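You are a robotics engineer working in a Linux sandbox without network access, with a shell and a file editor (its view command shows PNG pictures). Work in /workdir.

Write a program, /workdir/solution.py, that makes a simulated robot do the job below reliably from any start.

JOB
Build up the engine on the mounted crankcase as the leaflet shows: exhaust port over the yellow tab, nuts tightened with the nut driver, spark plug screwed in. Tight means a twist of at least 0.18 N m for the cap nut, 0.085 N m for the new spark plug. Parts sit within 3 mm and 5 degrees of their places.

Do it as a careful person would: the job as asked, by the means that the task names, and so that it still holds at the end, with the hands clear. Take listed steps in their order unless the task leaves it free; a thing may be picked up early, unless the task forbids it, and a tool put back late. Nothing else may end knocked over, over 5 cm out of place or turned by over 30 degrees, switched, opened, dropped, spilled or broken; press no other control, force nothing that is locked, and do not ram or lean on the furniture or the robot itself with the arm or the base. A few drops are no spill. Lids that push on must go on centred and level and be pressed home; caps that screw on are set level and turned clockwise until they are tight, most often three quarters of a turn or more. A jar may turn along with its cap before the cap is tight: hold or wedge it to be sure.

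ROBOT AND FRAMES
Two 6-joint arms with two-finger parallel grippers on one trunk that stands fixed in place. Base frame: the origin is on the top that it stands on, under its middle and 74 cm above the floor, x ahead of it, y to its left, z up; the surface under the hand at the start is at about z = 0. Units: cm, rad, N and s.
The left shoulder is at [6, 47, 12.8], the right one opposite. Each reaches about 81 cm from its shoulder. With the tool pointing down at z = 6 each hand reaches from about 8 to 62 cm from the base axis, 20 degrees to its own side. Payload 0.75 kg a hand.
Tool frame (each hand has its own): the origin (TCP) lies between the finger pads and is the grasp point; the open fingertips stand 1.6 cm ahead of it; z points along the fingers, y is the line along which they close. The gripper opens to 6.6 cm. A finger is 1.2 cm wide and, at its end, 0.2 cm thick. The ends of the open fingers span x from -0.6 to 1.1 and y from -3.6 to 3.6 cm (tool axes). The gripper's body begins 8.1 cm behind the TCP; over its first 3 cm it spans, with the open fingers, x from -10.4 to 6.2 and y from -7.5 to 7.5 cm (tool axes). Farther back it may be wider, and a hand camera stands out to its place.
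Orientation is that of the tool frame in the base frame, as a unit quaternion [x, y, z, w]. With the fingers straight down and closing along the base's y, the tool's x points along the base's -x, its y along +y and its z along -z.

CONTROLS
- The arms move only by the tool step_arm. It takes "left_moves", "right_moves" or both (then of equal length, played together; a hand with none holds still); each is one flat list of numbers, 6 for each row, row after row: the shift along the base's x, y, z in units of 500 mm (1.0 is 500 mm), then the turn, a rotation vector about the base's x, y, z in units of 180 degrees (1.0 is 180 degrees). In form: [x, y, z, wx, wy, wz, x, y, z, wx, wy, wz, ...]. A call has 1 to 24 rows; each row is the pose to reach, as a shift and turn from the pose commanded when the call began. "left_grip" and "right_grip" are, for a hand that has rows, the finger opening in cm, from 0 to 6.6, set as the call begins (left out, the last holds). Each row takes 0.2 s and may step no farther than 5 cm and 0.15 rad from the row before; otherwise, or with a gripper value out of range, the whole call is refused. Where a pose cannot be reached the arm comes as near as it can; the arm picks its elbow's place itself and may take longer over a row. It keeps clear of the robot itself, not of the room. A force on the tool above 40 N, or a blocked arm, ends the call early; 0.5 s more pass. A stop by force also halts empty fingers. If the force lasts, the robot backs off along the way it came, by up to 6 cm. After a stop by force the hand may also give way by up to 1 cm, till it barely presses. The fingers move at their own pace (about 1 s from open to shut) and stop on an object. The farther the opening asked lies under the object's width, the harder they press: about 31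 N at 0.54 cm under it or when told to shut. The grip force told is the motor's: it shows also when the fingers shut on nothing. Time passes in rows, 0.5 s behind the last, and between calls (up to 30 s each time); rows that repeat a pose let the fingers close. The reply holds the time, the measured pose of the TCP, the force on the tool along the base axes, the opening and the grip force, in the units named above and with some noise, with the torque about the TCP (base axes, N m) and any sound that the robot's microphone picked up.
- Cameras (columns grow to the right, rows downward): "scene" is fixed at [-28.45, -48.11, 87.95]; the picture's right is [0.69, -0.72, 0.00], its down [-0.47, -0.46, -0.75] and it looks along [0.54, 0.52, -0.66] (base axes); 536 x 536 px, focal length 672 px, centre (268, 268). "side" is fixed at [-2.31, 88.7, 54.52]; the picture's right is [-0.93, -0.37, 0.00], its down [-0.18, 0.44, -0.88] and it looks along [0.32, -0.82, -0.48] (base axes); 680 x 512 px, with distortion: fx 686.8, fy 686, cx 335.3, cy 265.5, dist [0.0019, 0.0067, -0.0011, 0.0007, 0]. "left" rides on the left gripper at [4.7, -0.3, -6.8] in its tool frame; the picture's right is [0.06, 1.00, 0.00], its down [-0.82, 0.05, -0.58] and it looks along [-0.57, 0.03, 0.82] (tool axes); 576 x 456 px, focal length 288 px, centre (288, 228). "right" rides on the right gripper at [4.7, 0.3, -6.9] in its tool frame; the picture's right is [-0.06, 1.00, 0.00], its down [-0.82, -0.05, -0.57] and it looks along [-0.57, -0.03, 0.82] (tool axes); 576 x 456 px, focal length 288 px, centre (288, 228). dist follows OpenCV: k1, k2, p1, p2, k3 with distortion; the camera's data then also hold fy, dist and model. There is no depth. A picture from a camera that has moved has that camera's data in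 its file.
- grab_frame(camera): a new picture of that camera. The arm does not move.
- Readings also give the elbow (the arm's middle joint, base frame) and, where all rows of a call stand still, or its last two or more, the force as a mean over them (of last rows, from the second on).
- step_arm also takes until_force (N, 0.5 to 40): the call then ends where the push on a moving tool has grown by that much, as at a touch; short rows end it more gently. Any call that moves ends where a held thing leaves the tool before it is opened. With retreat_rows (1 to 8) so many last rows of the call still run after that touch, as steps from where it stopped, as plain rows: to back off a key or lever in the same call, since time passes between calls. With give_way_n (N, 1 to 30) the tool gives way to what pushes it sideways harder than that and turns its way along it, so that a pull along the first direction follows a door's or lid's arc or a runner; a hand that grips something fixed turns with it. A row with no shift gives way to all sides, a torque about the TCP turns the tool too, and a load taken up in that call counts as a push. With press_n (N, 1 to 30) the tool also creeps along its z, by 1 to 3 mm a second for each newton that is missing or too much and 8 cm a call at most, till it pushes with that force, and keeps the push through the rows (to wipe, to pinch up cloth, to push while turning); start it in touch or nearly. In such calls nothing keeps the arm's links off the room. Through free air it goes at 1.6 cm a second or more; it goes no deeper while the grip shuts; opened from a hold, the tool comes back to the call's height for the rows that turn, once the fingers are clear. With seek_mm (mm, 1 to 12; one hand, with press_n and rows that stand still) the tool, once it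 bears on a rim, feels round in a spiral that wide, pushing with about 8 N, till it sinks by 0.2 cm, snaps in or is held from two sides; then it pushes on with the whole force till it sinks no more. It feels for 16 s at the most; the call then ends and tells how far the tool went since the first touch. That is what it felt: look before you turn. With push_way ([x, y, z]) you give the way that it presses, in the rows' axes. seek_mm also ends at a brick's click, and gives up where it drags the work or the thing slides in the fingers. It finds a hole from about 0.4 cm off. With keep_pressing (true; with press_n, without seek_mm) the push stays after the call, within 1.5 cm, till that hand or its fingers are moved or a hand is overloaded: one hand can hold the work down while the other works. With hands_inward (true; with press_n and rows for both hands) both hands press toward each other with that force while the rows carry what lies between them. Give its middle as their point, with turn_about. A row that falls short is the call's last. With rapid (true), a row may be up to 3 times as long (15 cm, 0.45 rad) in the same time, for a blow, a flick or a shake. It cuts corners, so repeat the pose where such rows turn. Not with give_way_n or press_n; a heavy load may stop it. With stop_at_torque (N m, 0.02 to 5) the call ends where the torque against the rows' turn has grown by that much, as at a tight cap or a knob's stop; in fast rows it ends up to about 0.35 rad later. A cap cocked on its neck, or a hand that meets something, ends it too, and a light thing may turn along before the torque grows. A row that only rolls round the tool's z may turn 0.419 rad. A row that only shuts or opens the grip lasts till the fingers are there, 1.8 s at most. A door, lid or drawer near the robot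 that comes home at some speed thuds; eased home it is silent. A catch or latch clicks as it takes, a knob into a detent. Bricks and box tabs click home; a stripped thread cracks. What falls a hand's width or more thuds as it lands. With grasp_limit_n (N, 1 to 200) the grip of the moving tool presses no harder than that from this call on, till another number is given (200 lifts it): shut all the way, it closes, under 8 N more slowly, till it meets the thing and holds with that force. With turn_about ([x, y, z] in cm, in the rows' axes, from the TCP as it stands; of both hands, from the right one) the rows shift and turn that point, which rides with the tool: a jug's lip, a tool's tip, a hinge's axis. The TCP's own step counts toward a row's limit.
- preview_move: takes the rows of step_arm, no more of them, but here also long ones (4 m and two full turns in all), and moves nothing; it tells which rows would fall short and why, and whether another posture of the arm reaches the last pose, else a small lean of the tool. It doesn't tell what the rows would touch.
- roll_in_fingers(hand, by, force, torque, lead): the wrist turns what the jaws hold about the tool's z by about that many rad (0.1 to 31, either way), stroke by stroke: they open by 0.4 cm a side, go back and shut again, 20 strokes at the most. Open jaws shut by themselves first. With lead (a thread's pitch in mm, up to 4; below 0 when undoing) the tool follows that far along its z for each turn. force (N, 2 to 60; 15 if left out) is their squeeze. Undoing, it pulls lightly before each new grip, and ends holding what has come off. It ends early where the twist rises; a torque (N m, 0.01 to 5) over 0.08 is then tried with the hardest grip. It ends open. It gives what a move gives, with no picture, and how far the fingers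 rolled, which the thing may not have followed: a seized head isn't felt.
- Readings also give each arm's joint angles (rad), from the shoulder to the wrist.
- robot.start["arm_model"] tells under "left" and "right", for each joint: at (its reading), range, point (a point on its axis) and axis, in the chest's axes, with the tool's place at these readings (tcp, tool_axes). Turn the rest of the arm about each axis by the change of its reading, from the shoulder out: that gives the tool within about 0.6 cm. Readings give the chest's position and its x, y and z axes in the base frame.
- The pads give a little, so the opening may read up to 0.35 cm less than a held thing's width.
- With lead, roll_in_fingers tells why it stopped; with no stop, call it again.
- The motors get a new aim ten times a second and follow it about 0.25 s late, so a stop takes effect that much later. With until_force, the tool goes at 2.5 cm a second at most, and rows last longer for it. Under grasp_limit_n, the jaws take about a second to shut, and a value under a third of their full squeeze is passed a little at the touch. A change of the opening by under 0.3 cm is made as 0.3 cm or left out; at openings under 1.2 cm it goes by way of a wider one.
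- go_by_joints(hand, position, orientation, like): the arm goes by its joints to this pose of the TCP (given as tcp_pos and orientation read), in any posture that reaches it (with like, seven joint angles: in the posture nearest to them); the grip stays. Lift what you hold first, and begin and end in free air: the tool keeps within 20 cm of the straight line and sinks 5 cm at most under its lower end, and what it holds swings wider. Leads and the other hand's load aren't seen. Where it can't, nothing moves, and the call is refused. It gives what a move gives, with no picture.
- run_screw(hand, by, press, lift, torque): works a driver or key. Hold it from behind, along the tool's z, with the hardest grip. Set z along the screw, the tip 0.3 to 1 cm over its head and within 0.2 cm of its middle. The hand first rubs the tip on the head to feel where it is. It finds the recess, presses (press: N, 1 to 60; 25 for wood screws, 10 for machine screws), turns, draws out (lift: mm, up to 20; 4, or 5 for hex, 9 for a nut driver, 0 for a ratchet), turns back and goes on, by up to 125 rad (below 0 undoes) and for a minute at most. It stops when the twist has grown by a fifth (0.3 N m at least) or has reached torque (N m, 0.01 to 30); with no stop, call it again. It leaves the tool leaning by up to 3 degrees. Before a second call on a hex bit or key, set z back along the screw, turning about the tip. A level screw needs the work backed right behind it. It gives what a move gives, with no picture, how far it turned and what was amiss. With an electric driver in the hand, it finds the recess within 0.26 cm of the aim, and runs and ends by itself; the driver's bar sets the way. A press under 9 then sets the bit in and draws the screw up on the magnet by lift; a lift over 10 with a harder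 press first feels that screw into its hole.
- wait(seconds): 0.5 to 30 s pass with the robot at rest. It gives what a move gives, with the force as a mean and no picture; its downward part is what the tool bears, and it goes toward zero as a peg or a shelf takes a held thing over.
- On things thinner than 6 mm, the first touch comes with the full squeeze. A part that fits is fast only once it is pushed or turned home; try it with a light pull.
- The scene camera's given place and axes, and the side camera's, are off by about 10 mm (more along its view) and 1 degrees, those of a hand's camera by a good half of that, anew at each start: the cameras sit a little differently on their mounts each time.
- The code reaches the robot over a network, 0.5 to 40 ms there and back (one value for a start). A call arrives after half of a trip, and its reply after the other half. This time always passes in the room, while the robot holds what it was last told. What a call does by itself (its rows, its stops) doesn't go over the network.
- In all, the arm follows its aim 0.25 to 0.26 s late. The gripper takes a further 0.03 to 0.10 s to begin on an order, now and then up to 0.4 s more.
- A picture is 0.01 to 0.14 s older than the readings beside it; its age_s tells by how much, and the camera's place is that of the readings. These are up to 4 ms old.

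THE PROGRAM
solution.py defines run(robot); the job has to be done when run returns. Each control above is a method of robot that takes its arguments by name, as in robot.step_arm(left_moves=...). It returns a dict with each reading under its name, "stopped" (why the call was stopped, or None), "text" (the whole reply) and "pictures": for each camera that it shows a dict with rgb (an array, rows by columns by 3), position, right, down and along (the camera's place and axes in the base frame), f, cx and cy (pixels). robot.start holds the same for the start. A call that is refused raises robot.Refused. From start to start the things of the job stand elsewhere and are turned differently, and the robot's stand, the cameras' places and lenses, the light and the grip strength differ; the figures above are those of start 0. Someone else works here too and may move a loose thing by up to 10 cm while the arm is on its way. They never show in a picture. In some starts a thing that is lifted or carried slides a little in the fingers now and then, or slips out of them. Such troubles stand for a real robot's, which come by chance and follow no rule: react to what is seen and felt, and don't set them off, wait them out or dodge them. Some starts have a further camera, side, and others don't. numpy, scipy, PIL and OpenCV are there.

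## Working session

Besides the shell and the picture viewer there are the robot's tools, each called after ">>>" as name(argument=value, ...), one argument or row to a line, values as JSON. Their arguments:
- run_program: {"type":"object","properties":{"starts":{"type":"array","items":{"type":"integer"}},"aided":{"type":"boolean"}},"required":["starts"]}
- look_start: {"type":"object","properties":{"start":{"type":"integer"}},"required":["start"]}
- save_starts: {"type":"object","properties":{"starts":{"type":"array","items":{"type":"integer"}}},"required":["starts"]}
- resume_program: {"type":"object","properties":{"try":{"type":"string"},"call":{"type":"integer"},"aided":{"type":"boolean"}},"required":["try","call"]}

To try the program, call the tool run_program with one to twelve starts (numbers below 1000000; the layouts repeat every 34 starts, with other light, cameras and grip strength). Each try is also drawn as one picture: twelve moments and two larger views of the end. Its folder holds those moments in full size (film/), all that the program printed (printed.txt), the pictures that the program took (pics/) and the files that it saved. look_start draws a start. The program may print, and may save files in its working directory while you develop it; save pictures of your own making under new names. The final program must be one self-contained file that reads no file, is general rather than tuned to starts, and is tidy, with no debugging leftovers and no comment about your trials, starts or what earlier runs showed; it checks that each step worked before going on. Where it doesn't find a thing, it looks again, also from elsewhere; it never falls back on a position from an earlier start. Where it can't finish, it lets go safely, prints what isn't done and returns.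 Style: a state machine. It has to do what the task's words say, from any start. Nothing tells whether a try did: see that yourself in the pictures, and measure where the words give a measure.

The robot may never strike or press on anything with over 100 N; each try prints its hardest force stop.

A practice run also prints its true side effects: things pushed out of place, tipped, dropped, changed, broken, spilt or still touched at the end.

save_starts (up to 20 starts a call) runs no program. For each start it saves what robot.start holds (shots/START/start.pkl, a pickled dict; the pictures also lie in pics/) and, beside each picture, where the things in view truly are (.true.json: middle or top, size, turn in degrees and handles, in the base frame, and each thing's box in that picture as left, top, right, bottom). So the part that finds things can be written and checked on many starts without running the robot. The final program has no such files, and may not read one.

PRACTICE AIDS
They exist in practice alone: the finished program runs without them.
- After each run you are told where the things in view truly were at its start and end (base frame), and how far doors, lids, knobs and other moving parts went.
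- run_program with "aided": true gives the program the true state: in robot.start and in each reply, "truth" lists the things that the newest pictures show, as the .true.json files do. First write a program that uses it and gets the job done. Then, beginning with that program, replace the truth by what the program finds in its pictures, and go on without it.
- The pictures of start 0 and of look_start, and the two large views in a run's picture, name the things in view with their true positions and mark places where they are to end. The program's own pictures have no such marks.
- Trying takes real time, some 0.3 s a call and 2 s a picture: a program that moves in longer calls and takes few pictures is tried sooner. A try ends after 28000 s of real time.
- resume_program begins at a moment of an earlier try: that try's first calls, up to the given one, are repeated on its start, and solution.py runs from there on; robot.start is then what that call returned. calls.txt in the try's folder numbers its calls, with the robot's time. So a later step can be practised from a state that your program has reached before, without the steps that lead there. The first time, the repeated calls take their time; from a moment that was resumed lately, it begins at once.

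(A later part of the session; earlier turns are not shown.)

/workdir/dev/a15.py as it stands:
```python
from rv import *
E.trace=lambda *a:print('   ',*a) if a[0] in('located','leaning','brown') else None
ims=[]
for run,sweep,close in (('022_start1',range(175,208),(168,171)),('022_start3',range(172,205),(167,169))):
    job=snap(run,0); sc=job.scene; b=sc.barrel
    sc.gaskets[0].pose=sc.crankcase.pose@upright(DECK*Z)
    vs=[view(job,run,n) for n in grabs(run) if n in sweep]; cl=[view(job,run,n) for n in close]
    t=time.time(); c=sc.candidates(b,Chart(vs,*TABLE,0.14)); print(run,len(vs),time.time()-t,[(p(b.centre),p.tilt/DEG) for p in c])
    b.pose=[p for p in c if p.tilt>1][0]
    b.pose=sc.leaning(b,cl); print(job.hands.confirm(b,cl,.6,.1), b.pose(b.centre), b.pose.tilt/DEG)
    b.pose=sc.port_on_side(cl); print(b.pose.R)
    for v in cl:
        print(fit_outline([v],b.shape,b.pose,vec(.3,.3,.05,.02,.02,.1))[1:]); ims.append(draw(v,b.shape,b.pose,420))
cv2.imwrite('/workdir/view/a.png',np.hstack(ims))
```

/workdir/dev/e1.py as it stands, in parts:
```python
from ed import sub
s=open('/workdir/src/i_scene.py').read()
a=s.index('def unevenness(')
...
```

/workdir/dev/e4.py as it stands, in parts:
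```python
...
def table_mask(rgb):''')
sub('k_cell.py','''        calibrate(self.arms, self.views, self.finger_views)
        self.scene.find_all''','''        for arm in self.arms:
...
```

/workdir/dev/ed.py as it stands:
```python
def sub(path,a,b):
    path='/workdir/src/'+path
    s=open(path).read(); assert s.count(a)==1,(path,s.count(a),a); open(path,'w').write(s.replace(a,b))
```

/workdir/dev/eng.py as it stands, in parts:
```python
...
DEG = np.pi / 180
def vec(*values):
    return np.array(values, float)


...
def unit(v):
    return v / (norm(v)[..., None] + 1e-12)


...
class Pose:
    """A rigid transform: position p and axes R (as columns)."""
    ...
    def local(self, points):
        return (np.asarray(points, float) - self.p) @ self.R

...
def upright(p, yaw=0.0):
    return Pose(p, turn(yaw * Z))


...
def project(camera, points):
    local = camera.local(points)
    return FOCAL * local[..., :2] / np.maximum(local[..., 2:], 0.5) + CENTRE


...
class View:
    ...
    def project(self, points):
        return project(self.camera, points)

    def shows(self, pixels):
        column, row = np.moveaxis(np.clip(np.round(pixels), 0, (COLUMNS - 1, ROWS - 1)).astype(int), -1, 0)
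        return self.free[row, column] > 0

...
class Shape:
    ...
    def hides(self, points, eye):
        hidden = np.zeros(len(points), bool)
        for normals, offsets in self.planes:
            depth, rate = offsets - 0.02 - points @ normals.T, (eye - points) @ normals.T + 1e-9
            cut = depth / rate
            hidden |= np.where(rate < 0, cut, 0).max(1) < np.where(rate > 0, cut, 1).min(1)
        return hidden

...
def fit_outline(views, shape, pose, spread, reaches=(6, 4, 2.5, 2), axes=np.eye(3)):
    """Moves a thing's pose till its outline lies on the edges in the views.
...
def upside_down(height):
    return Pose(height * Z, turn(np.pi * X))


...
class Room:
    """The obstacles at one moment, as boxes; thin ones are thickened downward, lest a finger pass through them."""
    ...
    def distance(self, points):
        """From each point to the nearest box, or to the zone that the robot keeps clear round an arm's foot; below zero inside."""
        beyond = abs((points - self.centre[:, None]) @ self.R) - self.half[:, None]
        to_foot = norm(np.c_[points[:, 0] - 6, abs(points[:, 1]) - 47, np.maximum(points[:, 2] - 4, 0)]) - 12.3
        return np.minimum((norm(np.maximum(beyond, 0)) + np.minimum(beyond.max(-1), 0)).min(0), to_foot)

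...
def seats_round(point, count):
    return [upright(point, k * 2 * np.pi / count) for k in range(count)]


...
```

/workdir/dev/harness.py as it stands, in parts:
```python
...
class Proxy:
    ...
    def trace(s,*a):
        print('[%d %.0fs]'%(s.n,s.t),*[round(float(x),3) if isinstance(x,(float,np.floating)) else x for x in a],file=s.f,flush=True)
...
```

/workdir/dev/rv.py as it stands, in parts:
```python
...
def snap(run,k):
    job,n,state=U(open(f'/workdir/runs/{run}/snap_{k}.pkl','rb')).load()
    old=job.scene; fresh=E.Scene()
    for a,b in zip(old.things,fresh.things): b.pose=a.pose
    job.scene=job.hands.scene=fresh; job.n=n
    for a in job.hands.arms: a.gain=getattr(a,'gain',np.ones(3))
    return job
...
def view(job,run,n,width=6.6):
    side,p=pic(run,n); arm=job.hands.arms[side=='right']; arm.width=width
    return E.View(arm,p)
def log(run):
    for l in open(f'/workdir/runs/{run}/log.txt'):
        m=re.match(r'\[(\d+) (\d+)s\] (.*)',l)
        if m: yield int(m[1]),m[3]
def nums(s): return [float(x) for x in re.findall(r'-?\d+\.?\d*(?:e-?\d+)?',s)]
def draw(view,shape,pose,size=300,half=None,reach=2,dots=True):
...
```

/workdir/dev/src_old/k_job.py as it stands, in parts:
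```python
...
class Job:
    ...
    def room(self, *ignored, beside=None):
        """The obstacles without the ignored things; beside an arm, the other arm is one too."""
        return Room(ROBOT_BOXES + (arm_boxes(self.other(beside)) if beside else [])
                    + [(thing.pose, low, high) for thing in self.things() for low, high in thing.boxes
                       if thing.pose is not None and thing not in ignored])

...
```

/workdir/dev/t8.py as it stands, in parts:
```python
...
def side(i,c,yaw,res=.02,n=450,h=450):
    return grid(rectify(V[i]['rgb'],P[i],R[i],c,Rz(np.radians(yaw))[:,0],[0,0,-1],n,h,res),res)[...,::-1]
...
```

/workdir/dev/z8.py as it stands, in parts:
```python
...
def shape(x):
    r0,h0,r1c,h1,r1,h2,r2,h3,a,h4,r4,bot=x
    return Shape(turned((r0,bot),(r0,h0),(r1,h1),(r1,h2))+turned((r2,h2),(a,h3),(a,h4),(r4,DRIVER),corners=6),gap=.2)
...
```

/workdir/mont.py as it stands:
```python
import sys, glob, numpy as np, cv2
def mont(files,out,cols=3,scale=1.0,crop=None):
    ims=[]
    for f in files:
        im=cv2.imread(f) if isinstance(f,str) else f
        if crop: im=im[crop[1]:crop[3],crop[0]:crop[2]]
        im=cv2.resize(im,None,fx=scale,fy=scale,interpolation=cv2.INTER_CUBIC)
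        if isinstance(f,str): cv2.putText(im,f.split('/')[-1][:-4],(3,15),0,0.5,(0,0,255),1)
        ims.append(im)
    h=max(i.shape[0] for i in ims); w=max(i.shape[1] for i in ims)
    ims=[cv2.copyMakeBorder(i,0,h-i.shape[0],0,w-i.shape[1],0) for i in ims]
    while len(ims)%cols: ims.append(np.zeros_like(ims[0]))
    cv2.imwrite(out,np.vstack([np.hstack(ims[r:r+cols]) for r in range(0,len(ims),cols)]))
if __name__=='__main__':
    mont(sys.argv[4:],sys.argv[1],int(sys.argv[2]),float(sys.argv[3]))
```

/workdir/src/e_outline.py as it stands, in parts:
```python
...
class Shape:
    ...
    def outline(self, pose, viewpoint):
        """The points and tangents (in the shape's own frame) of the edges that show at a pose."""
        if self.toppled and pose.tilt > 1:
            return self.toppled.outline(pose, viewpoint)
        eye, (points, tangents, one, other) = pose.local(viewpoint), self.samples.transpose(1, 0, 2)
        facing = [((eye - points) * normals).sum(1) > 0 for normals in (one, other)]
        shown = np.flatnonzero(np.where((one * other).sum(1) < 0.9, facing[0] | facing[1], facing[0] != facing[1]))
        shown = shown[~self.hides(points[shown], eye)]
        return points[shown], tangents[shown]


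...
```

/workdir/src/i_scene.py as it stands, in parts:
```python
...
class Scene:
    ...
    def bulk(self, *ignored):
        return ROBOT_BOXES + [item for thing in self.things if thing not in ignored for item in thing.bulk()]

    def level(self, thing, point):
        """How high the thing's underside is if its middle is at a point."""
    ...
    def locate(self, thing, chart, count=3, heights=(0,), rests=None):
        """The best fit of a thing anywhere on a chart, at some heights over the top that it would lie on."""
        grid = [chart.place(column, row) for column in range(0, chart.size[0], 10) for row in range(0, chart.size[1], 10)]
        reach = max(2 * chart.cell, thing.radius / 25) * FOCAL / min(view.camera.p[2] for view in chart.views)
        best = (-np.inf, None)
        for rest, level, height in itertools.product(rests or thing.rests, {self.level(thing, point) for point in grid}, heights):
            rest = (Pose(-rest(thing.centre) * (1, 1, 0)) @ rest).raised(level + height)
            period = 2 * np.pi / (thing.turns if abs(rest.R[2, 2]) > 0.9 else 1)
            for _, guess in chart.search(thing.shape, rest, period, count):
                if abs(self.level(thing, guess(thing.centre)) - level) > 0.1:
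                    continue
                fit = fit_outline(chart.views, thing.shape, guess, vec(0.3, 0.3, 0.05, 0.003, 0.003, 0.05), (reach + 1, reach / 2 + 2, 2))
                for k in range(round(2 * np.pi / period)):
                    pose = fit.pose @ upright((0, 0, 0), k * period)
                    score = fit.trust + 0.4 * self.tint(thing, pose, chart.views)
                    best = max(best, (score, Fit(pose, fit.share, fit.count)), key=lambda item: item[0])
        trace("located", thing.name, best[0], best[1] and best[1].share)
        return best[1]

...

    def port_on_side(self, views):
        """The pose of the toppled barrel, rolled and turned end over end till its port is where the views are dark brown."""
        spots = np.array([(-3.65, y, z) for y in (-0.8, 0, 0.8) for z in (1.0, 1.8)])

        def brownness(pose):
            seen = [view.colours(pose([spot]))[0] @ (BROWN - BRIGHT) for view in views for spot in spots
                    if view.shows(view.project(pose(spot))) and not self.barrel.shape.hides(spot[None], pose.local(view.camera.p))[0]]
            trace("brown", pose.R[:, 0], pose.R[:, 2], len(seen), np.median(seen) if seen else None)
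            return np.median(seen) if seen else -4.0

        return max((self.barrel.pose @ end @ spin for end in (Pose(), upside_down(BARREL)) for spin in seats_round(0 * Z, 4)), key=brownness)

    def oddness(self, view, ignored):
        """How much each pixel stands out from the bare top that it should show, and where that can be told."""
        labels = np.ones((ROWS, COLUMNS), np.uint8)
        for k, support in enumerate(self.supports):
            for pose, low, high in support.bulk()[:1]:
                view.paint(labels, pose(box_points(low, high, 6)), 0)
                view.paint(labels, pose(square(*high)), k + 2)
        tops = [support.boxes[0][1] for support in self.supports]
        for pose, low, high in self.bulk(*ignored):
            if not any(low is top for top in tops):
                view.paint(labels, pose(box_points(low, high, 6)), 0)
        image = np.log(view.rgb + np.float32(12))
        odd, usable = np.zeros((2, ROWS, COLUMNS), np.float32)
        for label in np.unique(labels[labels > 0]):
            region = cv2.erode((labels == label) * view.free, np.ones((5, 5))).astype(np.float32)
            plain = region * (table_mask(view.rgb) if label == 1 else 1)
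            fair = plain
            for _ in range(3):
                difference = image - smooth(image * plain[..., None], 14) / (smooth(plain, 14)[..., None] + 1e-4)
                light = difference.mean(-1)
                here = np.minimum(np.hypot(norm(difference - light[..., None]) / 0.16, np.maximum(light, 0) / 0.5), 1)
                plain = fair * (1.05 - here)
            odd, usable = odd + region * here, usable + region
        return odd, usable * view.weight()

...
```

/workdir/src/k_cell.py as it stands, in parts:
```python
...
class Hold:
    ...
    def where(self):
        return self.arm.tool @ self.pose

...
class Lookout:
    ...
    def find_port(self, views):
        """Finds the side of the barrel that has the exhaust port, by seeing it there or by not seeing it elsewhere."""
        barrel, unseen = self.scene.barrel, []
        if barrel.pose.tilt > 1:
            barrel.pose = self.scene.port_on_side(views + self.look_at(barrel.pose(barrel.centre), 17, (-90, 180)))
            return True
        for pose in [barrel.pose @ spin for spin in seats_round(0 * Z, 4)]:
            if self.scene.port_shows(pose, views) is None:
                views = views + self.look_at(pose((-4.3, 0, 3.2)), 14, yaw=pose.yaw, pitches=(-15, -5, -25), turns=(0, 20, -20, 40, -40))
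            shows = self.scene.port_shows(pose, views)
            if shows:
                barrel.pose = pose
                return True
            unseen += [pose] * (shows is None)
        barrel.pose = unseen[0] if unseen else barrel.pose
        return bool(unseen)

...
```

View /workdir/view/a.png

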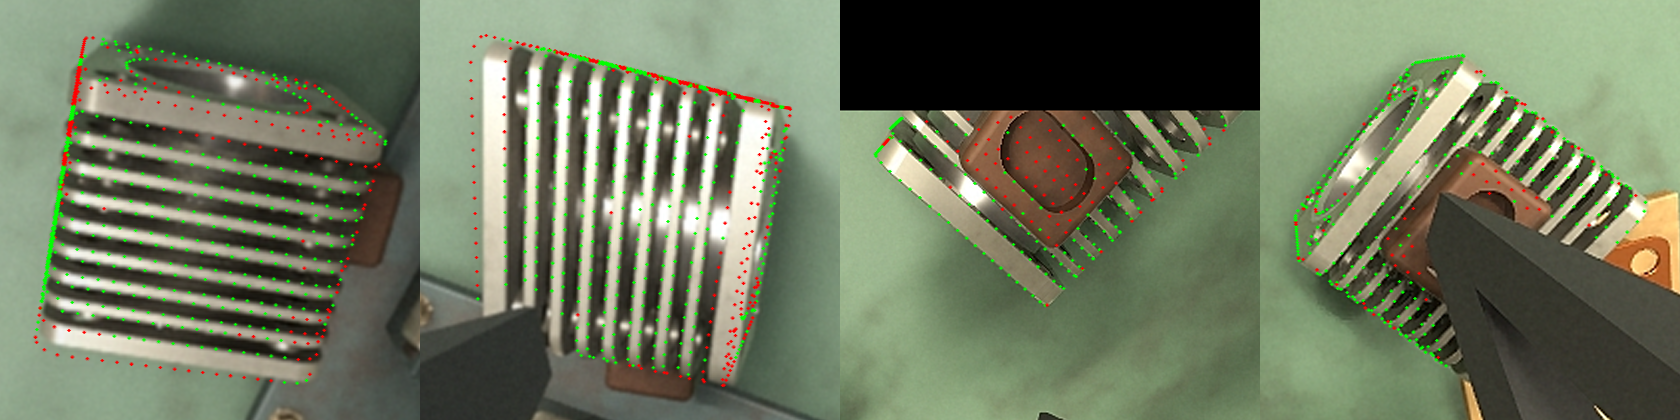

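```bash
cd /workdir/dev && python3 - <<'EOF'
from ed import sub
import re
s=open('/workdir/src/i_scene.py').read()
a=s.index('    def port_on_side'); b=s.index('    def oddness')
s=s[:a]+'''    def toppled_barrel(self, views):
        """The pose of the barrel on its side. Its fins fit at several places, and only its port tells its ends and sides apart."""
        barrel, spots = self.barrel, np.array([(x, y, z) for x in (-3.6, -4) for y in (-0.9, 0, 0.9) for z in (1.0, 1.8)])

        def votes(pose):
            colours = np.concatenate([view.colours(pose(spots))[view.shows(view.project(pose(spots)))
                                                                & ~barrel.shape.hides(spots, pose.local(view.camera.p))] for view in views])
            trace("brown", pose.R[:, 0], pose.R[:, 2], len(colours), np.sum((colours @ BROWN > 0.5) & (colours @ BRIGHT < 4.4)))
            return np.where((colours @ BROWN > 0.5) & (colours @ BRIGHT < 4.4), 1, -1).sum()

        pose = barrel.pose
        for _ in range(2):
            pose = max((fit_outline(views, barrel.shape, pose @ Pose(shift * Z), vec(0.5, 0.5, 0.5, 0.1, 0.1, 0.1), (7, 5, 3, 2.5, 2))
                        for shift in np.arange(-5, 6) * 0.14), key=lambda fit: fit.merit).pose
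            pose = max((pose @ end @ spin for end in (Pose(), upside_down(BARREL)) for spin in seats_round(0 * Z, 4)), key=votes)
        return pose

'''+s[b:]
open('/workdir/src/i_scene.py','w').write(s)
sub('k_cell.py','self.scene.port_on_side(','self.scene.toppled_barrel(')
sub('i_scene.py','''        best = (-np.inf, None)
        for rest, level, height''','''        best, room = (-np.inf, None), Room(self.bulk(thing))
        for rest, level, height''')
sub('i_scene.py','''                if abs(self.level(thing, guess(thing.centre)) - level) > 0.1:
''','''                middle = guess(thing.centre)
                if abs(self.level(thing, middle) - level) > 0.1 or (height > 0 and room.distance(middle[None])[0] < -0.5):
''')
EOF
sed -i 's/port_on_side/toppled_barrel/' a15.py; python3 a15.py
```

```text
    located peg board 1.2224707419557252 0.9330365953170857
    located gasket rest 1.0634816840100672 0.776197876352652
    located driver stand 1.0650031924636327 0.8012524515572365
    located barrel 0.6932273477043587 0.5588874572301127
    located barrel 0.8670207899724429 0.6113058928146768
022_start1 16 25.87458825111389 [(array([21.55,  2.34,  3.66]), np.float64(90.00121025642235)), (array([22.04,  2.05,  3.55]), np.float64(0.015485240821530312))]
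    leaning 0.6361024975776672 [21.44  1.9   3.01] 88.56077658838689
True [21.44  1.91  3.02] 88.42537299728933
    brown [-0.98 -0.16  0.11] [-0.16  0.99  0.03] 3 0
    brown [ 0.12 -0.01  0.99] [-0.16  0.99  0.03] 0 0
    brown [ 0.98  0.16 -0.11] [-0.16  0.99  0.03] 24 0
    brown [-0.12  0.01 -0.99] [-0.16  0.99  0.03] 24 0
    brown [-0.98 -0.16  0.11] [ 0.16 -0.99 -0.03] 4 3
    brown [-0.12  0.01 -0.99] [ 0.16 -0.99 -0.03] 24 0
    brown [ 0.98  0.16 -0.11] [ 0.16 -0.99 -0.03] 24 0
    brown [ 0.12 -0.01  0.99] [ 0.16 -0.99 -0.03] 0 0
    brown [-0.98 -0.16  0.11] [ 0.16 -0.99  0.  ] 4 2
    brown [-0.11 -0.02 -0.99] [ 0.16 -0.99  0.  ] 24 0
    brown [ 0.98  0.16 -0.11] [ 0.16 -0.99  0.  ] 24 0
    brown [0.11 0.02 0.99] [ 0.16 -0.99  0.  ] 0 0
    brown [-0.98 -0.16  0.11] [-0.16  0.99 -0.  ] 4 0
    brown [0.11 0.02 0.99] [-0.16  0.99 -0.  ] 0 0
    brown [ 0.98  0.16 -0.11] [-0.16  0.99 -0.  ] 24 0
    brown [-0.11 -0.02 -0.99] [-0.16  0.99 -0.  ] 24 0
[[-0.98 -0.11  0.16]
 [-0.16 -0.02 -0.99]
 [ 0.11 -0.99  0.  ]]
(0.7594696879386902, 631.1193237304688)
(0.7397509813308716, 593.2802734375)
    located peg board 1.238582121752065 0.9105612279381603
    located gasket rest 1.18244753812673 0.8680521627674337
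    located driver stand 1.1522897438498707 0.8601819706679602
    located barrel 0.9829148687284289 0.6043489487836551
    located barrel 0.7123359719436522 0.7408927712947209
022_start3 16 25.204829931259155 [(array([34.62, 16.47,  3.02]), np.float64(89.71127931738287)), (array([34.05, 20.06,  1.77]), np.float64(0.05925608155463499))]
    leaning 0.763925313949585 [34.57 16.86  3.21] 83.18705735339536
True [34.57 16.86  3.21] 83.20173163883257
    brown [-0.99 -0.12 -0.01] [-0.12  0.99  0.12] 12 0
    brown [ 0.01 -0.12  0.99] [-0.12  0.99  0.12] 0 0
    brown [0.99 0.12 0.01] [-0.12  0.99  0.12] 12 0
    brown [-0.01  0.12 -0.99] [-0.12  0.99  0.12] 19 12
    brown [-0.99 -0.12 -0.01] [ 0.12 -0.99 -0.12] 12 0
    brown [-0.01  0.12 -0.99] [ 0.12 -0.99 -0.12] 2 0
    brown [0.99 0.12 0.01] [ 0.12 -0.99 -0.12] 12 0
    brown [ 0.01 -0.12  0.99] [ 0.12 -0.99 -0.12] 0 0
    brown [-0.01  0.12 -0.99] [-0.12  0.99  0.12] 19 13
    brown [-0.99 -0.12 -0.01] [-0.12  0.99  0.12] 12 0
    brown [ 0.01 -0.12  0.99] [-0.12  0.99  0.12] 0 0
    brown [0.99 0.12 0.01] [-0.12  0.99  0.12] 12 0
    brown [-0.01  0.12 -0.99] [ 0.12 -0.99 -0.12] 2 0
    brown [0.99 0.12 0.01] [ 0.12 -0.99 -0.12] 12 0
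    brown [ 0.01 -0.12  0.99] [ 0.12 -0.99 -0.12] 0 0
    brown [-0.99 -0.12 -0.01] [ 0.12 -0.99 -0.12] 12 0
[[-0.01 -0.99 -0.12]
 [ 0.12 -0.12  0.99]
 [-0.99 -0.01  0.12]]
(0.6735574007034302, 170.41001892089844)
(0.8517914414405823, 359.45599365234375)
```

View /workdir/view/a.png

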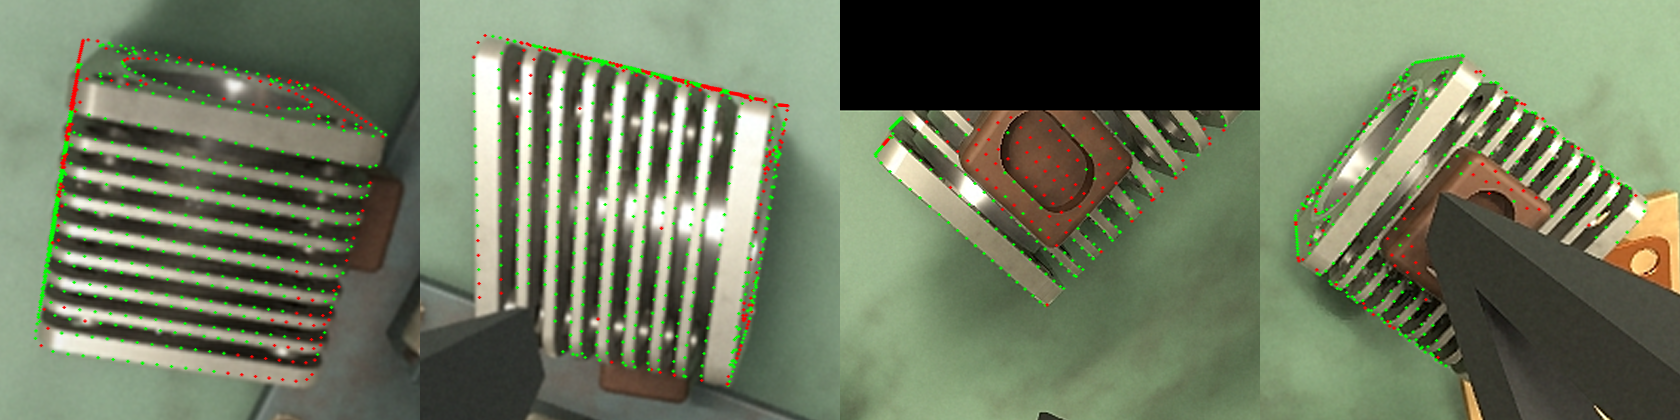

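```bash
cd /workdir/dev && python3 - <<'EOF'
from ed import sub
sub('i_scene.py','''        pose = barrel.pose
        for _ in range(2):
            pose = max((fit_outline(views, barrel.shape, pose @ Pose(shift * Z), vec(0.5, 0.5, 0.5, 0.1, 0.1, 0.1), (7, 5, 3, 2.5, 2))
                        for shift in np.arange(-5, 6) * 0.14), key=lambda fit: fit.merit).pose
''','''        pose, shifts = barrel.pose, [Pose(0.14 * k * Z) for k in range(-5, 6)]
        for changes in (shifts, [upright(0 * Z, 4 * k * DEG) for k in range(-3, 4)], shifts):
            pose = max((fit_outline(views, barrel.shape, pose @ change, vec(0.5, 0.5, 0.5, 0.1, 0.1, 0.1), (7, 5, 3, 2.5, 2))
                        for change in changes), key=lambda fit: fit.merit).pose
''')
EOF
sed -i "s/in('located','leaning','brown')/in('located','leaning')/; s/print(b.pose.R)/print(b.pose.R,b.pose(b.centre))/" a15.py; python3 a15.py | grep -v located
```

```text
022_start1 16 25.242491722106934 [(array([21.55,  2.34,  3.66]), np.float64(90.00121025642235)), (array([22.04,  2.05,  3.55]), np.float64(0.015485240821530312))]
    leaning 0.6361024975776672 [21.44  1.9   3.01] 88.56077658838689
True [21.44  1.91  3.02] 88.42537299728933
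[[-0.98 -0.11  0.16]
 [-0.16 -0.02 -0.99]
 [ 0.11 -0.99  0.  ]] [21.41  2.    2.92]
(0.7602937817573547, 631.8041381835938)
(0.7383119463920593, 592.1261596679688)
022_start3 16 24.95945119857788 [(array([34.62, 16.47,  3.02]), np.float64(89.71127931738287)), (array([34.05, 20.06,  1.77]), np.float64(0.05925608155463499))]
    leaning 0.763925313949585 [34.57 16.86  3.21] 83.18705735339536
True [34.57 16.86  3.21] 83.20173163883257
[[-0.01 -0.99 -0.12]
 [ 0.12 -0.12  0.99]
 [-0.99 -0.    0.12]] [34.57 16.86  3.22]
(0.6704199314117432, 169.61624145507812)
(0.8506965637207031, 358.14324951171875)
```

View /workdir/view/a.png

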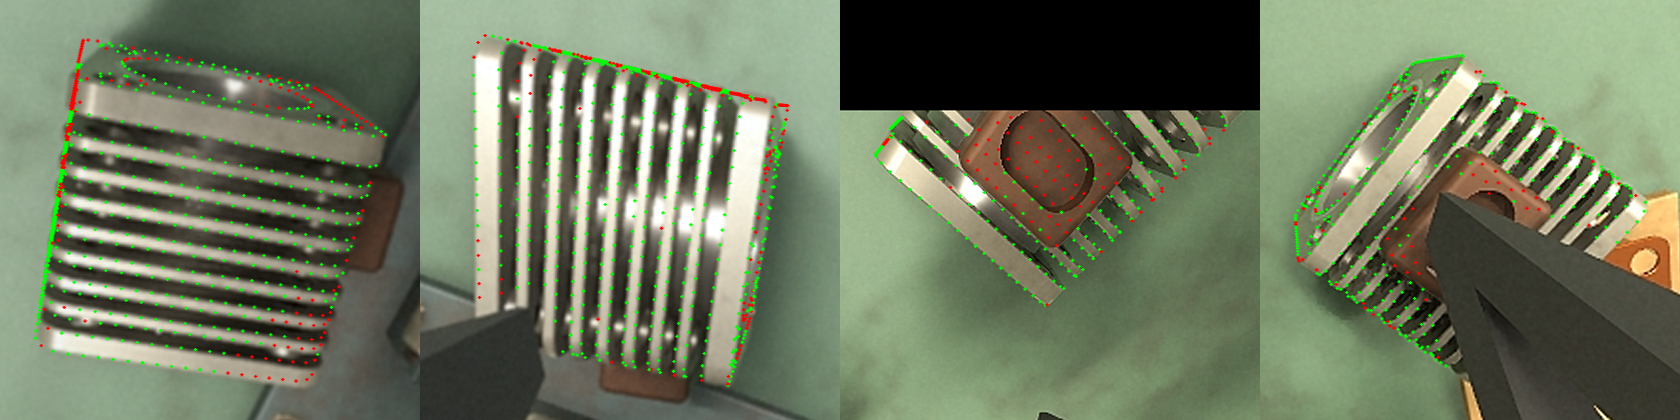

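```bash
cd /workdir/dev && cat > a16.py <<'EOF'
from rv import *
run='022_start1'; job=snap(run,0); sc=job.scene; b=sc.barrel
cl=[view(job,run,n) for n in (168,171)]
R=np.array([[-0.98,-0.11,0.16],[-0.16,-0.02,-0.99],[0.11,-0.99,0.]]); u,_,vt=np.linalg.svd(R); R=u@vt
p0=Pose(vec(21.41,2,2.92)-R@b.centre,R)
res=[]
for roll in(-6.3,0):
  for dx in(-.6,-.4,-.2,0,.2):
    for dz in(-.3,0,.3):
     for dy in (-.2,0,.2):
      g=p0@upright(vec(dx,dy,dz),roll*DEG)
      f=fit_outline(cl,b.shape,g,vec(.5,.5,.5,.1,.1,.1),(5,3,2.5,2)); res.append((f.merit,f.share,f.pose,roll,dx,dy,dz))
res.sort(key=lambda r:-r[0])
for r in res[:60:5]: print(round(r[0]),round(r[1],2),r[2](b.centre),r[2].R[2],r[3:])
cv2.imwrite('/workdir/view/a.png',np.hstack([draw(v,b.shape,res[0][2],600) for v in cl]))
EOF
python3 a16.py
```

```text
848 0.85 [21.63  2.05  2.95] [-0. -1.  0.] (0, -0.2, 0, 0)
836 0.72 [21.41  1.99  2.91] [ 0.11 -0.99  0.  ] (0, 0.2, -0.2, 0)
824 0.71 [21.41  2.    2.91] [ 0.11 -0.99  0.  ] (0, 0, 0.2, 0)
789 0.7 [21.74  2.07  2.93] [ 0.09 -1.    0.  ] (0, -0.4, 0, 0)
564 0.59 [21.82  2.06  2.89] [ 0.13 -0.99  0.01] (-6.3, -0.4, 0.2, 0)
512 0.56 [21.35  2.11  2.86] [ 0.12 -0.99  0.04] (-6.3, 0.2, -0.2, -0.3)
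505 0.55 [21.33  2.09  2.73] [ 0.13 -0.99  0.04] (0, 0.2, 0, -0.3)
487 0.55 [21.57  1.98  2.78] [ 0.19 -0.98  0.01] (-6.3, -0.2, 0.2, 0)
469 0.54 [21.45  1.69  3.01] [ 0.13 -0.99  0.02] (0, 0.2, -0.2, 0.3)
456 0.53 [21.42  1.66  2.8 ] [ 0.13 -0.99  0.01] (0, 0, 0.2, 0.3)
431 0.51 [21.7   2.16  2.64] [ 0.09 -0.99  0.05] (0, -0.4, 0.2, -0.3)
372 0.48 [21.77  1.66  2.43] [ 0.09 -1.   -0.02] (0, -0.4, 0.2, 0.3)
```

View /workdir/view/a.png

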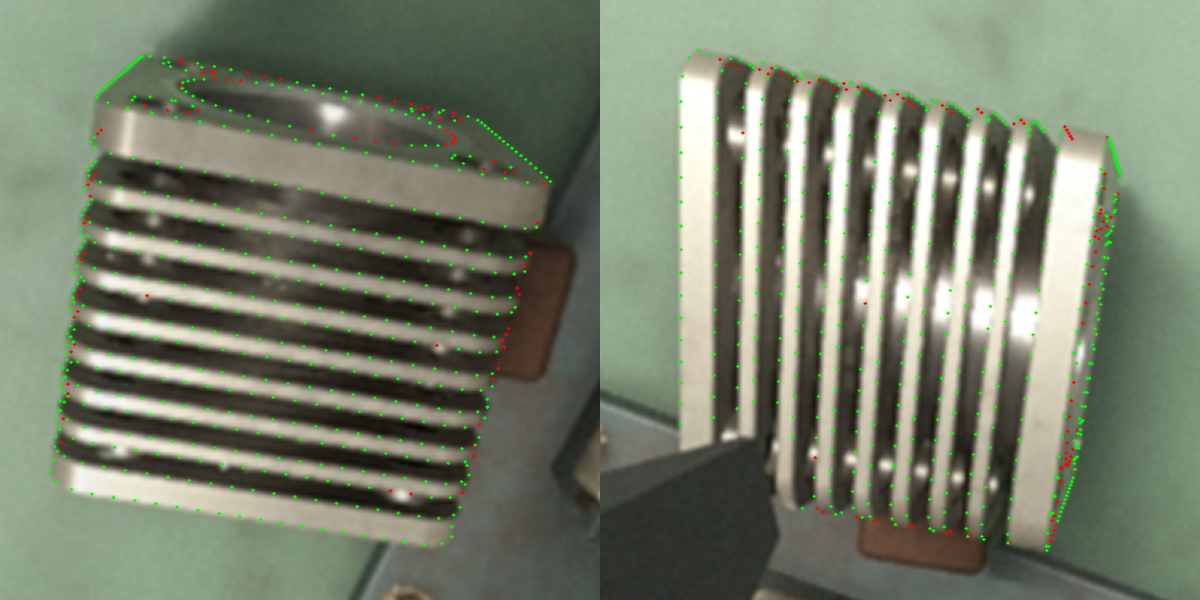

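```bash
cd /workdir/dev && python3 - <<'EOF'
from ed import sub
sub('e_outline.py','''        if self.toppled and pose.tilt > 1:
            return self.toppled.outline(pose, viewpoint)
        eye, (points, tangents, one, other) = pose.local(viewpoint), self.samples.transpose(1, 0, 2)
''','''        eye = pose.local(viewpoint)
        if self.toppled and pose.tilt > 1:
            points, tangents = self.toppled.outline(pose, viewpoint)
            across = abs((unit(eye - points) * tangents).sum(1)) < 0.85
            return points[across], tangents[across]
        points, tangents, one, other = self.samples.transpose(1, 0, 2)
''')
sub('i_scene.py','''        for changes in (shifts, [upright(0 * Z, 4 * k * DEG) for k in range(-3, 4)], shifts):
''','''        for changes in (shifts, [Pose(aside * way) for aside in (-0.4, -0.2, 0, 0.2, 0.4) for way in (X, Y)], shifts):
''')
EOF
python3 a16.py; python3 a15.py | grep -v "located [pgd]"
```

```text
717 0.93 [21.65  2.06  2.97] [-0. -1.  0.] (0, 0, 0.2, 0)
713 0.93 [21.65  2.06  2.97] [-0. -1.  0.] (0, 0.2, -0.2, 0)
711 0.93 [21.66  2.06  2.96] [-0. -1.  0.] (0, -0.4, 0.2, 0)
709 0.93 [21.65  2.06  2.97] [ 0. -1.  0.] (-6.3, 0.2, 0, 0)
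685 0.91 [21.7   2.07  2.96] [-0. -1.  0.] (0, -0.6, 0, 0)
640 0.88 [21.77  2.09  2.97] [ 0. -1.  0.] (-6.3, -0.4, 0.2, 0)
282 0.58 [21.56  2.12  2.75] [ 0.05 -1.    0.03] (0, 0, -0.2, -0.3)
242 0.53 [21.78  2.17  2.81] [ 0.09 -1.    0.04] (-6.3, -0.2, -0.2, -0.3)
237 0.53 [21.93  2.19  2.7 ] [ 0.09 -1.    0.04] (-6.3, -0.4, 0, -0.3)
211 0.51 [21.68  1.69  2.94] [ 0.01 -1.    0.01] (0, 0.2, -0.2, 0.3)
206 0.5 [21.64  1.69  2.9 ] [ 0.04 -1.    0.  ] (0, -0.2, 0, 0.3)
197 0.48 [21.52  1.65  2.78] [ 0.1 -1.  -0. ] (-6.3, 0.2, 0, 0.3)
    located barrel 0.6932273477043587 0.5588874572301127
    located barrel 0.8944931116092621 0.6379674849917614
022_start1 16 25.646852254867554 [(array([21.54,  2.34,  3.67]), np.float64(89.98523698089005)), (array([22.04,  2.05,  3.55]), np.float64(0.015485240821530312))]
    leaning 0.7673081755638123 [21.67  1.97  3.05] 88.15898618716213
True [21.67  1.97  3.05] 88.16821126138767
[[-0.    0.98 -0.19]
 [-0.03  0.19  0.98]
 [ 1.    0.01  0.03]] [21.68  1.97  3.04]
(0.7932953834533691, 345.08349609375)
(0.7882429957389832, 316.8736877441406)
    located barrel 0.9829148687284289 0.6043489487836551
    located barrel 0.7215483516696238 0.7513061352147244
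022_start3 16 25.456536293029785 [(array([34.62, 16.46,  3.01]), np.float64(89.77877058929943)), (array([34.05, 20.06,  1.77]), np.float64(0.05925608155463499))]
    leaning 0.782246470451355 [34.58 16.86  3.22] 83.19870899879851
True [34.58 16.86  3.22] 83.18309742873579
[[ 0.   -0.99 -0.12]
 [ 0.12 -0.12  0.99]
 [-0.99 -0.01  0.12]] [34.57 16.86  3.22]
(0.6482646465301514, 121.87374877929688)
(0.9046303629875183, 248.77334594726562)
```

```bash
cd /workdir/dev && python3 - <<'EOF'
from ed import sub
s=open('/workdir/src/i_scene.py').read()
a=s.index('    def toppled_barrel'); b=s.index('    def oddness')
s=s[:a]+'''    def toppled_barrel(self, views):
        """The pose of the barrel on its side. Its fins fit at several places, and only its port tells its ends and sides apart."""
        shape, spots = self.barrel.shape, np.array(list(itertools.product((-3.7, -4.05), (-1.2, 0, 1.2), (1.0, 1.4, 1.8))))

        def port_votes(pose):
            colours = np.concatenate([view.colours(pose(spots))[view.shows(view.project(pose(spots)))
                                                                & ~shape.hides(spots * (0.94, 1, 1), pose.local(view.camera.p))] for view in views])
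            trace("brown", pose.R[:, 0], pose.R[:, 2], len(colours), np.sum((colours @ BROWN > 0.5) & (colours @ BRIGHT < 4.4)))
            return np.where((colours @ BROWN > 0.5) & (colours @ BRIGHT < 4.4), 2, -1).sum() - 50 * (pose(spots)[:, 2].min() < -0.3)

        pose = self.barrel.pose
        for _ in range(2):
            pose = max((fit_outline(views, shape, pose @ Pose(shift * Z), vec(0.5, 0.5, 0.5, 0.1, 0.1, 0.1), (7, 5, 3, 2.5, 2))
                        for shift in np.arange(-5, 6) * 0.14), key=lambda fit: fit.merit).pose
            pose = max((pose @ end @ spin for end in (Pose(), upside_down(BARREL)) for spin in seats_round(0 * Z, 4)), key=port_votes)
        return pose

'''+s[b:]
open('/workdir/src/i_scene.py','w').write(s)
EOF
sed -i "s/in('located','leaning')/in('brown','leaning')/" a15.py; python3 a15.py
```

```text
022_start1 16 25.542186498641968 [(array([21.54,  2.34,  3.67]), np.float64(89.98523698089005)), (array([22.04,  2.05,  3.55]), np.float64(0.015485240821530312))]
    leaning 0.7673081755638123 [21.67  1.97  3.05] 88.15898618716213
True [21.67  1.97  3.05] 88.16821126138767
    brown [-0.98 -0.19 -0.01] [-0.19  0.98  0.03] 16 1
    brown [ 0.   -0.03  1.  ] [-0.19  0.98  0.03] 0 0
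    brown [0.98 0.19 0.01] [-0.19  0.98  0.03] 36 0
    brown [-0.    0.03 -1.  ] [-0.19  0.98  0.03] 36 0
    brown [-0.98 -0.19 -0.01] [ 0.19 -0.98 -0.03] 18 8
    brown [-0.    0.03 -1.  ] [ 0.19 -0.98 -0.03] 36 0
    brown [0.98 0.19 0.01] [ 0.19 -0.98 -0.03] 36 0
    brown [ 0.   -0.03  1.  ] [ 0.19 -0.98 -0.03] 0 0
    brown [-0.98 -0.19 -0.  ] [ 0.19 -0.98  0.  ] 18 9
    brown [ 0. -0. -1.] [ 0.19 -0.98  0.  ] 36 0
    brown [0.98 0.19 0.  ] [ 0.19 -0.98  0.  ] 36 0
    brown [-0.  0.  1.] [ 0.19 -0.98  0.  ] 0 0
    brown [-0.98 -0.19 -0.  ] [-0.19  0.98 -0.  ] 16 2
    brown [-0.  0.  1.] [-0.19  0.98 -0.  ] 0 0
    brown [0.98 0.19 0.  ] [-0.19  0.98 -0.  ] 36 0
    brown [ 0. -0. -1.] [-0.19  0.98 -0.  ] 36 0
[[-0.98  0.    0.19]
 [-0.19 -0.   -0.98]
 [-0.   -1.    0.  ]] [21.65  2.06  2.97]
(0.9233874082565308, 397.97998046875)
(0.9379212856292725, 374.2305908203125)
022_start3 16 25.857173442840576 [(array([34.62, 16.46,  3.01]), np.float64(89.77877058929943)), (array([34.05, 20.06,  1.77]), np.float64(0.05925608155463499))]
    leaning 0.782246470451355 [34.58 16.86  3.22] 83.19870899879851
True [34.58 16.86  3.22] 83.18309742873579
    brown [-0.99 -0.12 -0.01] [-0.12  0.99  0.12] 18 0
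    brown [ 0.   -0.12  0.99] [-0.12  0.99  0.12] 0 0
    brown [0.99 0.12 0.01] [-0.12  0.99  0.12] 15 0
    brown [-0.    0.12 -0.99] [-0.12  0.99  0.12] 31 24
    brown [-0.99 -0.12 -0.01] [ 0.12 -0.99 -0.12] 18 0
    brown [-0.    0.12 -0.99] [ 0.12 -0.99 -0.12] 4 0
    brown [0.99 0.12 0.01] [ 0.12 -0.99 -0.12] 15 0
    brown [ 0.   -0.12  0.99] [ 0.12 -0.99 -0.12] 0 0
    brown [ 0.    0.12 -0.99] [-0.12  0.99  0.12] 31 22
    brown [-0.99 -0.12 -0.01] [-0.12  0.99  0.12] 18 0
    brown [-0.   -0.12  0.99] [-0.12  0.99  0.12] 0 0
    brown [0.99 0.12 0.01] [-0.12  0.99  0.12] 15 0
    brown [ 0.    0.12 -0.99] [ 0.12 -0.99 -0.12] 4 0
    brown [0.99 0.12 0.01] [ 0.12 -0.99 -0.12] 15 0
    brown [-0.   -0.12  0.99] [ 0.12 -0.99 -0.12] 0 0
    brown [-0.99 -0.12 -0.01] [ 0.12 -0.99 -0.12] 18 0
[[ 0.   -0.99 -0.12]
 [ 0.12 -0.12  0.99]
 [-0.99 -0.01  0.12]] [34.57 16.86  3.22]
(0.6585161089897156, 123.80103302001953)
(0.9045995473861694, 248.76487731933594)
```

```bash
cd /workdir/dev && cat > a17.py <<'EOF'
from rv import *
for f in sorted(glob.glob('/workdir/runs/0[23][0-9]_start*/log.txt')):
    run=f.split('/')[-2]
    if run[:3] not in('025','027','030'): continue
    on=False; out=[]
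    for n,l in log(run):
        if l.startswith('=='): on='put put the driver back' in l
        if not on: continue
        if l.startswith('confirm driver stand'): v=nums(l); out.append('| n%d (%.2f %.2f)'%(v[1],v[3],v[4]))
        if l.startswith('probe') and 'asked 1.7' in l: v=nums(l); out.append('z%.1f(%.2f %.2f)'%(v[2],v[0],v[1]))
        if l.startswith('stands in'): v=nums(l); out.append('IN(%.2f %.2f)'%(v[0],v[1]))
        if l.startswith('TROUBLE'): out.append('T')
    print(run,*out)
EOF
python3 a17.py | cut -c1-260
```

```text
025_start174 | n78 (-0.00 -0.02) z1.8(0.11 -0.02) IN(-0.05 0.10)
025_start176 | n103 (-0.13 -0.11) z1.7(-0.00 -0.03) IN(0.06 0.01)
025_start177 | n20 (-0.05 0.02) z1.7(0.29 -0.07) IN(0.14 0.04)
025_start179 | n83 (-0.15 0.13) z1.6(0.02 -0.06) IN(-0.01 0.02)
025_start180 | n50 (-0.01 0.15) z1.6(-0.11 0.01) IN(0.03 0.05)
025_start181 | n55 (0.01 0.02) z1.8(0.03 -0.09) | n56 (-0.17 0.07) z1.8(0.01 -0.06) IN(0.02 0.00)
025_start183 | n65 (0.01 0.05) z1.6(0.04 -0.16) IN(0.04 -0.14)
025_start194 | n36 (-0.07 -0.04) z1.6(0.04 -0.10) IN(-0.07 -0.14)
025_start195
025_start197 | n80 (0.00 -0.01) z1.6(0.07 -0.08) IN(-0.07 -0.01)
025_start200
025_start202 | n46 (-0.05 0.00) z1.7(0.03 -0.08) IN(0.04 -0.00)
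027_start212
027_start219 | n53 (-0.01 0.01) z1.6(-0.05 -0.07) IN(-0.03 -0.05)
027_start220 | n79 (-0.08 0.13) z1.6(-0.05 -0.09) IN(-0.06 -0.04)
027_start221 | n43 (-0.04 0.05) z1.7(0.06 -0.05) IN(-0.06 0.01)
027_start223 | n54 (-0.02 0.01) z1.6(-0.07 -0.04) IN(-0.06 -0.01)
027_start224
027_start225 | n51 (0.00 0.11) z2.1(0.12 0.01) | n48 (-0.15 -0.23) z2.4(0.31 0.21) | n57 (0.04 -0.00) z2.4(0.58 0.11) | n55 (0.00 0.01) z1.5(-0.13 -0.06) IN(0.08 -0.16)
027_start226 | n40 (0.01 0.00) z1.7(0.14 -0.00) IN(0.01 -0.10)
027_start227 | n49 (-0.08 0.10) z1.6(0.01 -0.07) IN(-0.02 0.06)
027_start230 | n70 (0.01 -0.03) z1.6(0.02 -0.05) IN(-0.05 -0.16)
027_start232 | n58 (-0.04 0.12) z1.6(-0.03 0.01) IN(-0.00 0.02)
027_start237 | n40 (0.05 0.02) z1.6(0.01 -0.04) IN(0.02 -0.08)
030_start1054 | n26 (0.04 0.01) z1.6(0.06 -0.08) IN(-0.05 -0.05)
030_start239 | n29 (-0.08 -0.02) z1.6(-0.08 -0.14) IN(-0.05 -0.01)
030_start240 | n55 (-0.06 0.14) z1.6(0.04 -0.07) IN(-0.02 -0.02)
030_start241 | n52 (-0.12 0.07) z1.8(0.10 -0.15) IN(0.06 -0.10)
030_start243 | n111 (-0.06 0.11) z1.7(-0.00 -0.10) IN(0.01 -0.05)
030_start252 | n31 (0.01 -0.03) z1.6(-0.14 -0.15) IN(-0.02 0.01)
030_start256 | n75 (-0.02 0.02) z1.6(-0.06 -0.02) IN(-0.02 0.01)
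030_start261 | n48 (-0.03 -0.05) z2.3(0.08 0.32) | n39 (0.03 -0.00) z2.4(0.61 0.27) | n25 (-0.01 -0.01) z2.5(0.57 0.08) | n24 (0.02 -0.02) z2.4(0.14 0.39) T | n0 (0.00 0.00) T | n77 (0.05 0.03) z1.7(0.08 -0.04) IN(0.06 -0.06)
030_start263 | n19 (-0.01 0.17) z1.5(0.01 -0.13) IN(-0.13 -0.10)
030_start267 | n46 (-0.00 0.03) z1.6(0.07 -0.05) IN(0.01 -0.03)
030_start612 | n25 (0.01 0.06) z2.4(0.06 0.21) | n24 (-0.09 0.01) z2.4(-0.00 0.16) | n21 (-0.00 -0.03) z2.3(-0.09 0.35) | n19 (-0.22 0.12) z2.4(0.00 0.25) T | n13 (0.01 -0.08) T | n109 (0.01 -0.14) z1.8(0.02 0.02) IN(0.03 0.01)
030_start782 | n15 (0.02 0.13) z1.6(0.13 -0.17) IN(0.14 -0.10)
```

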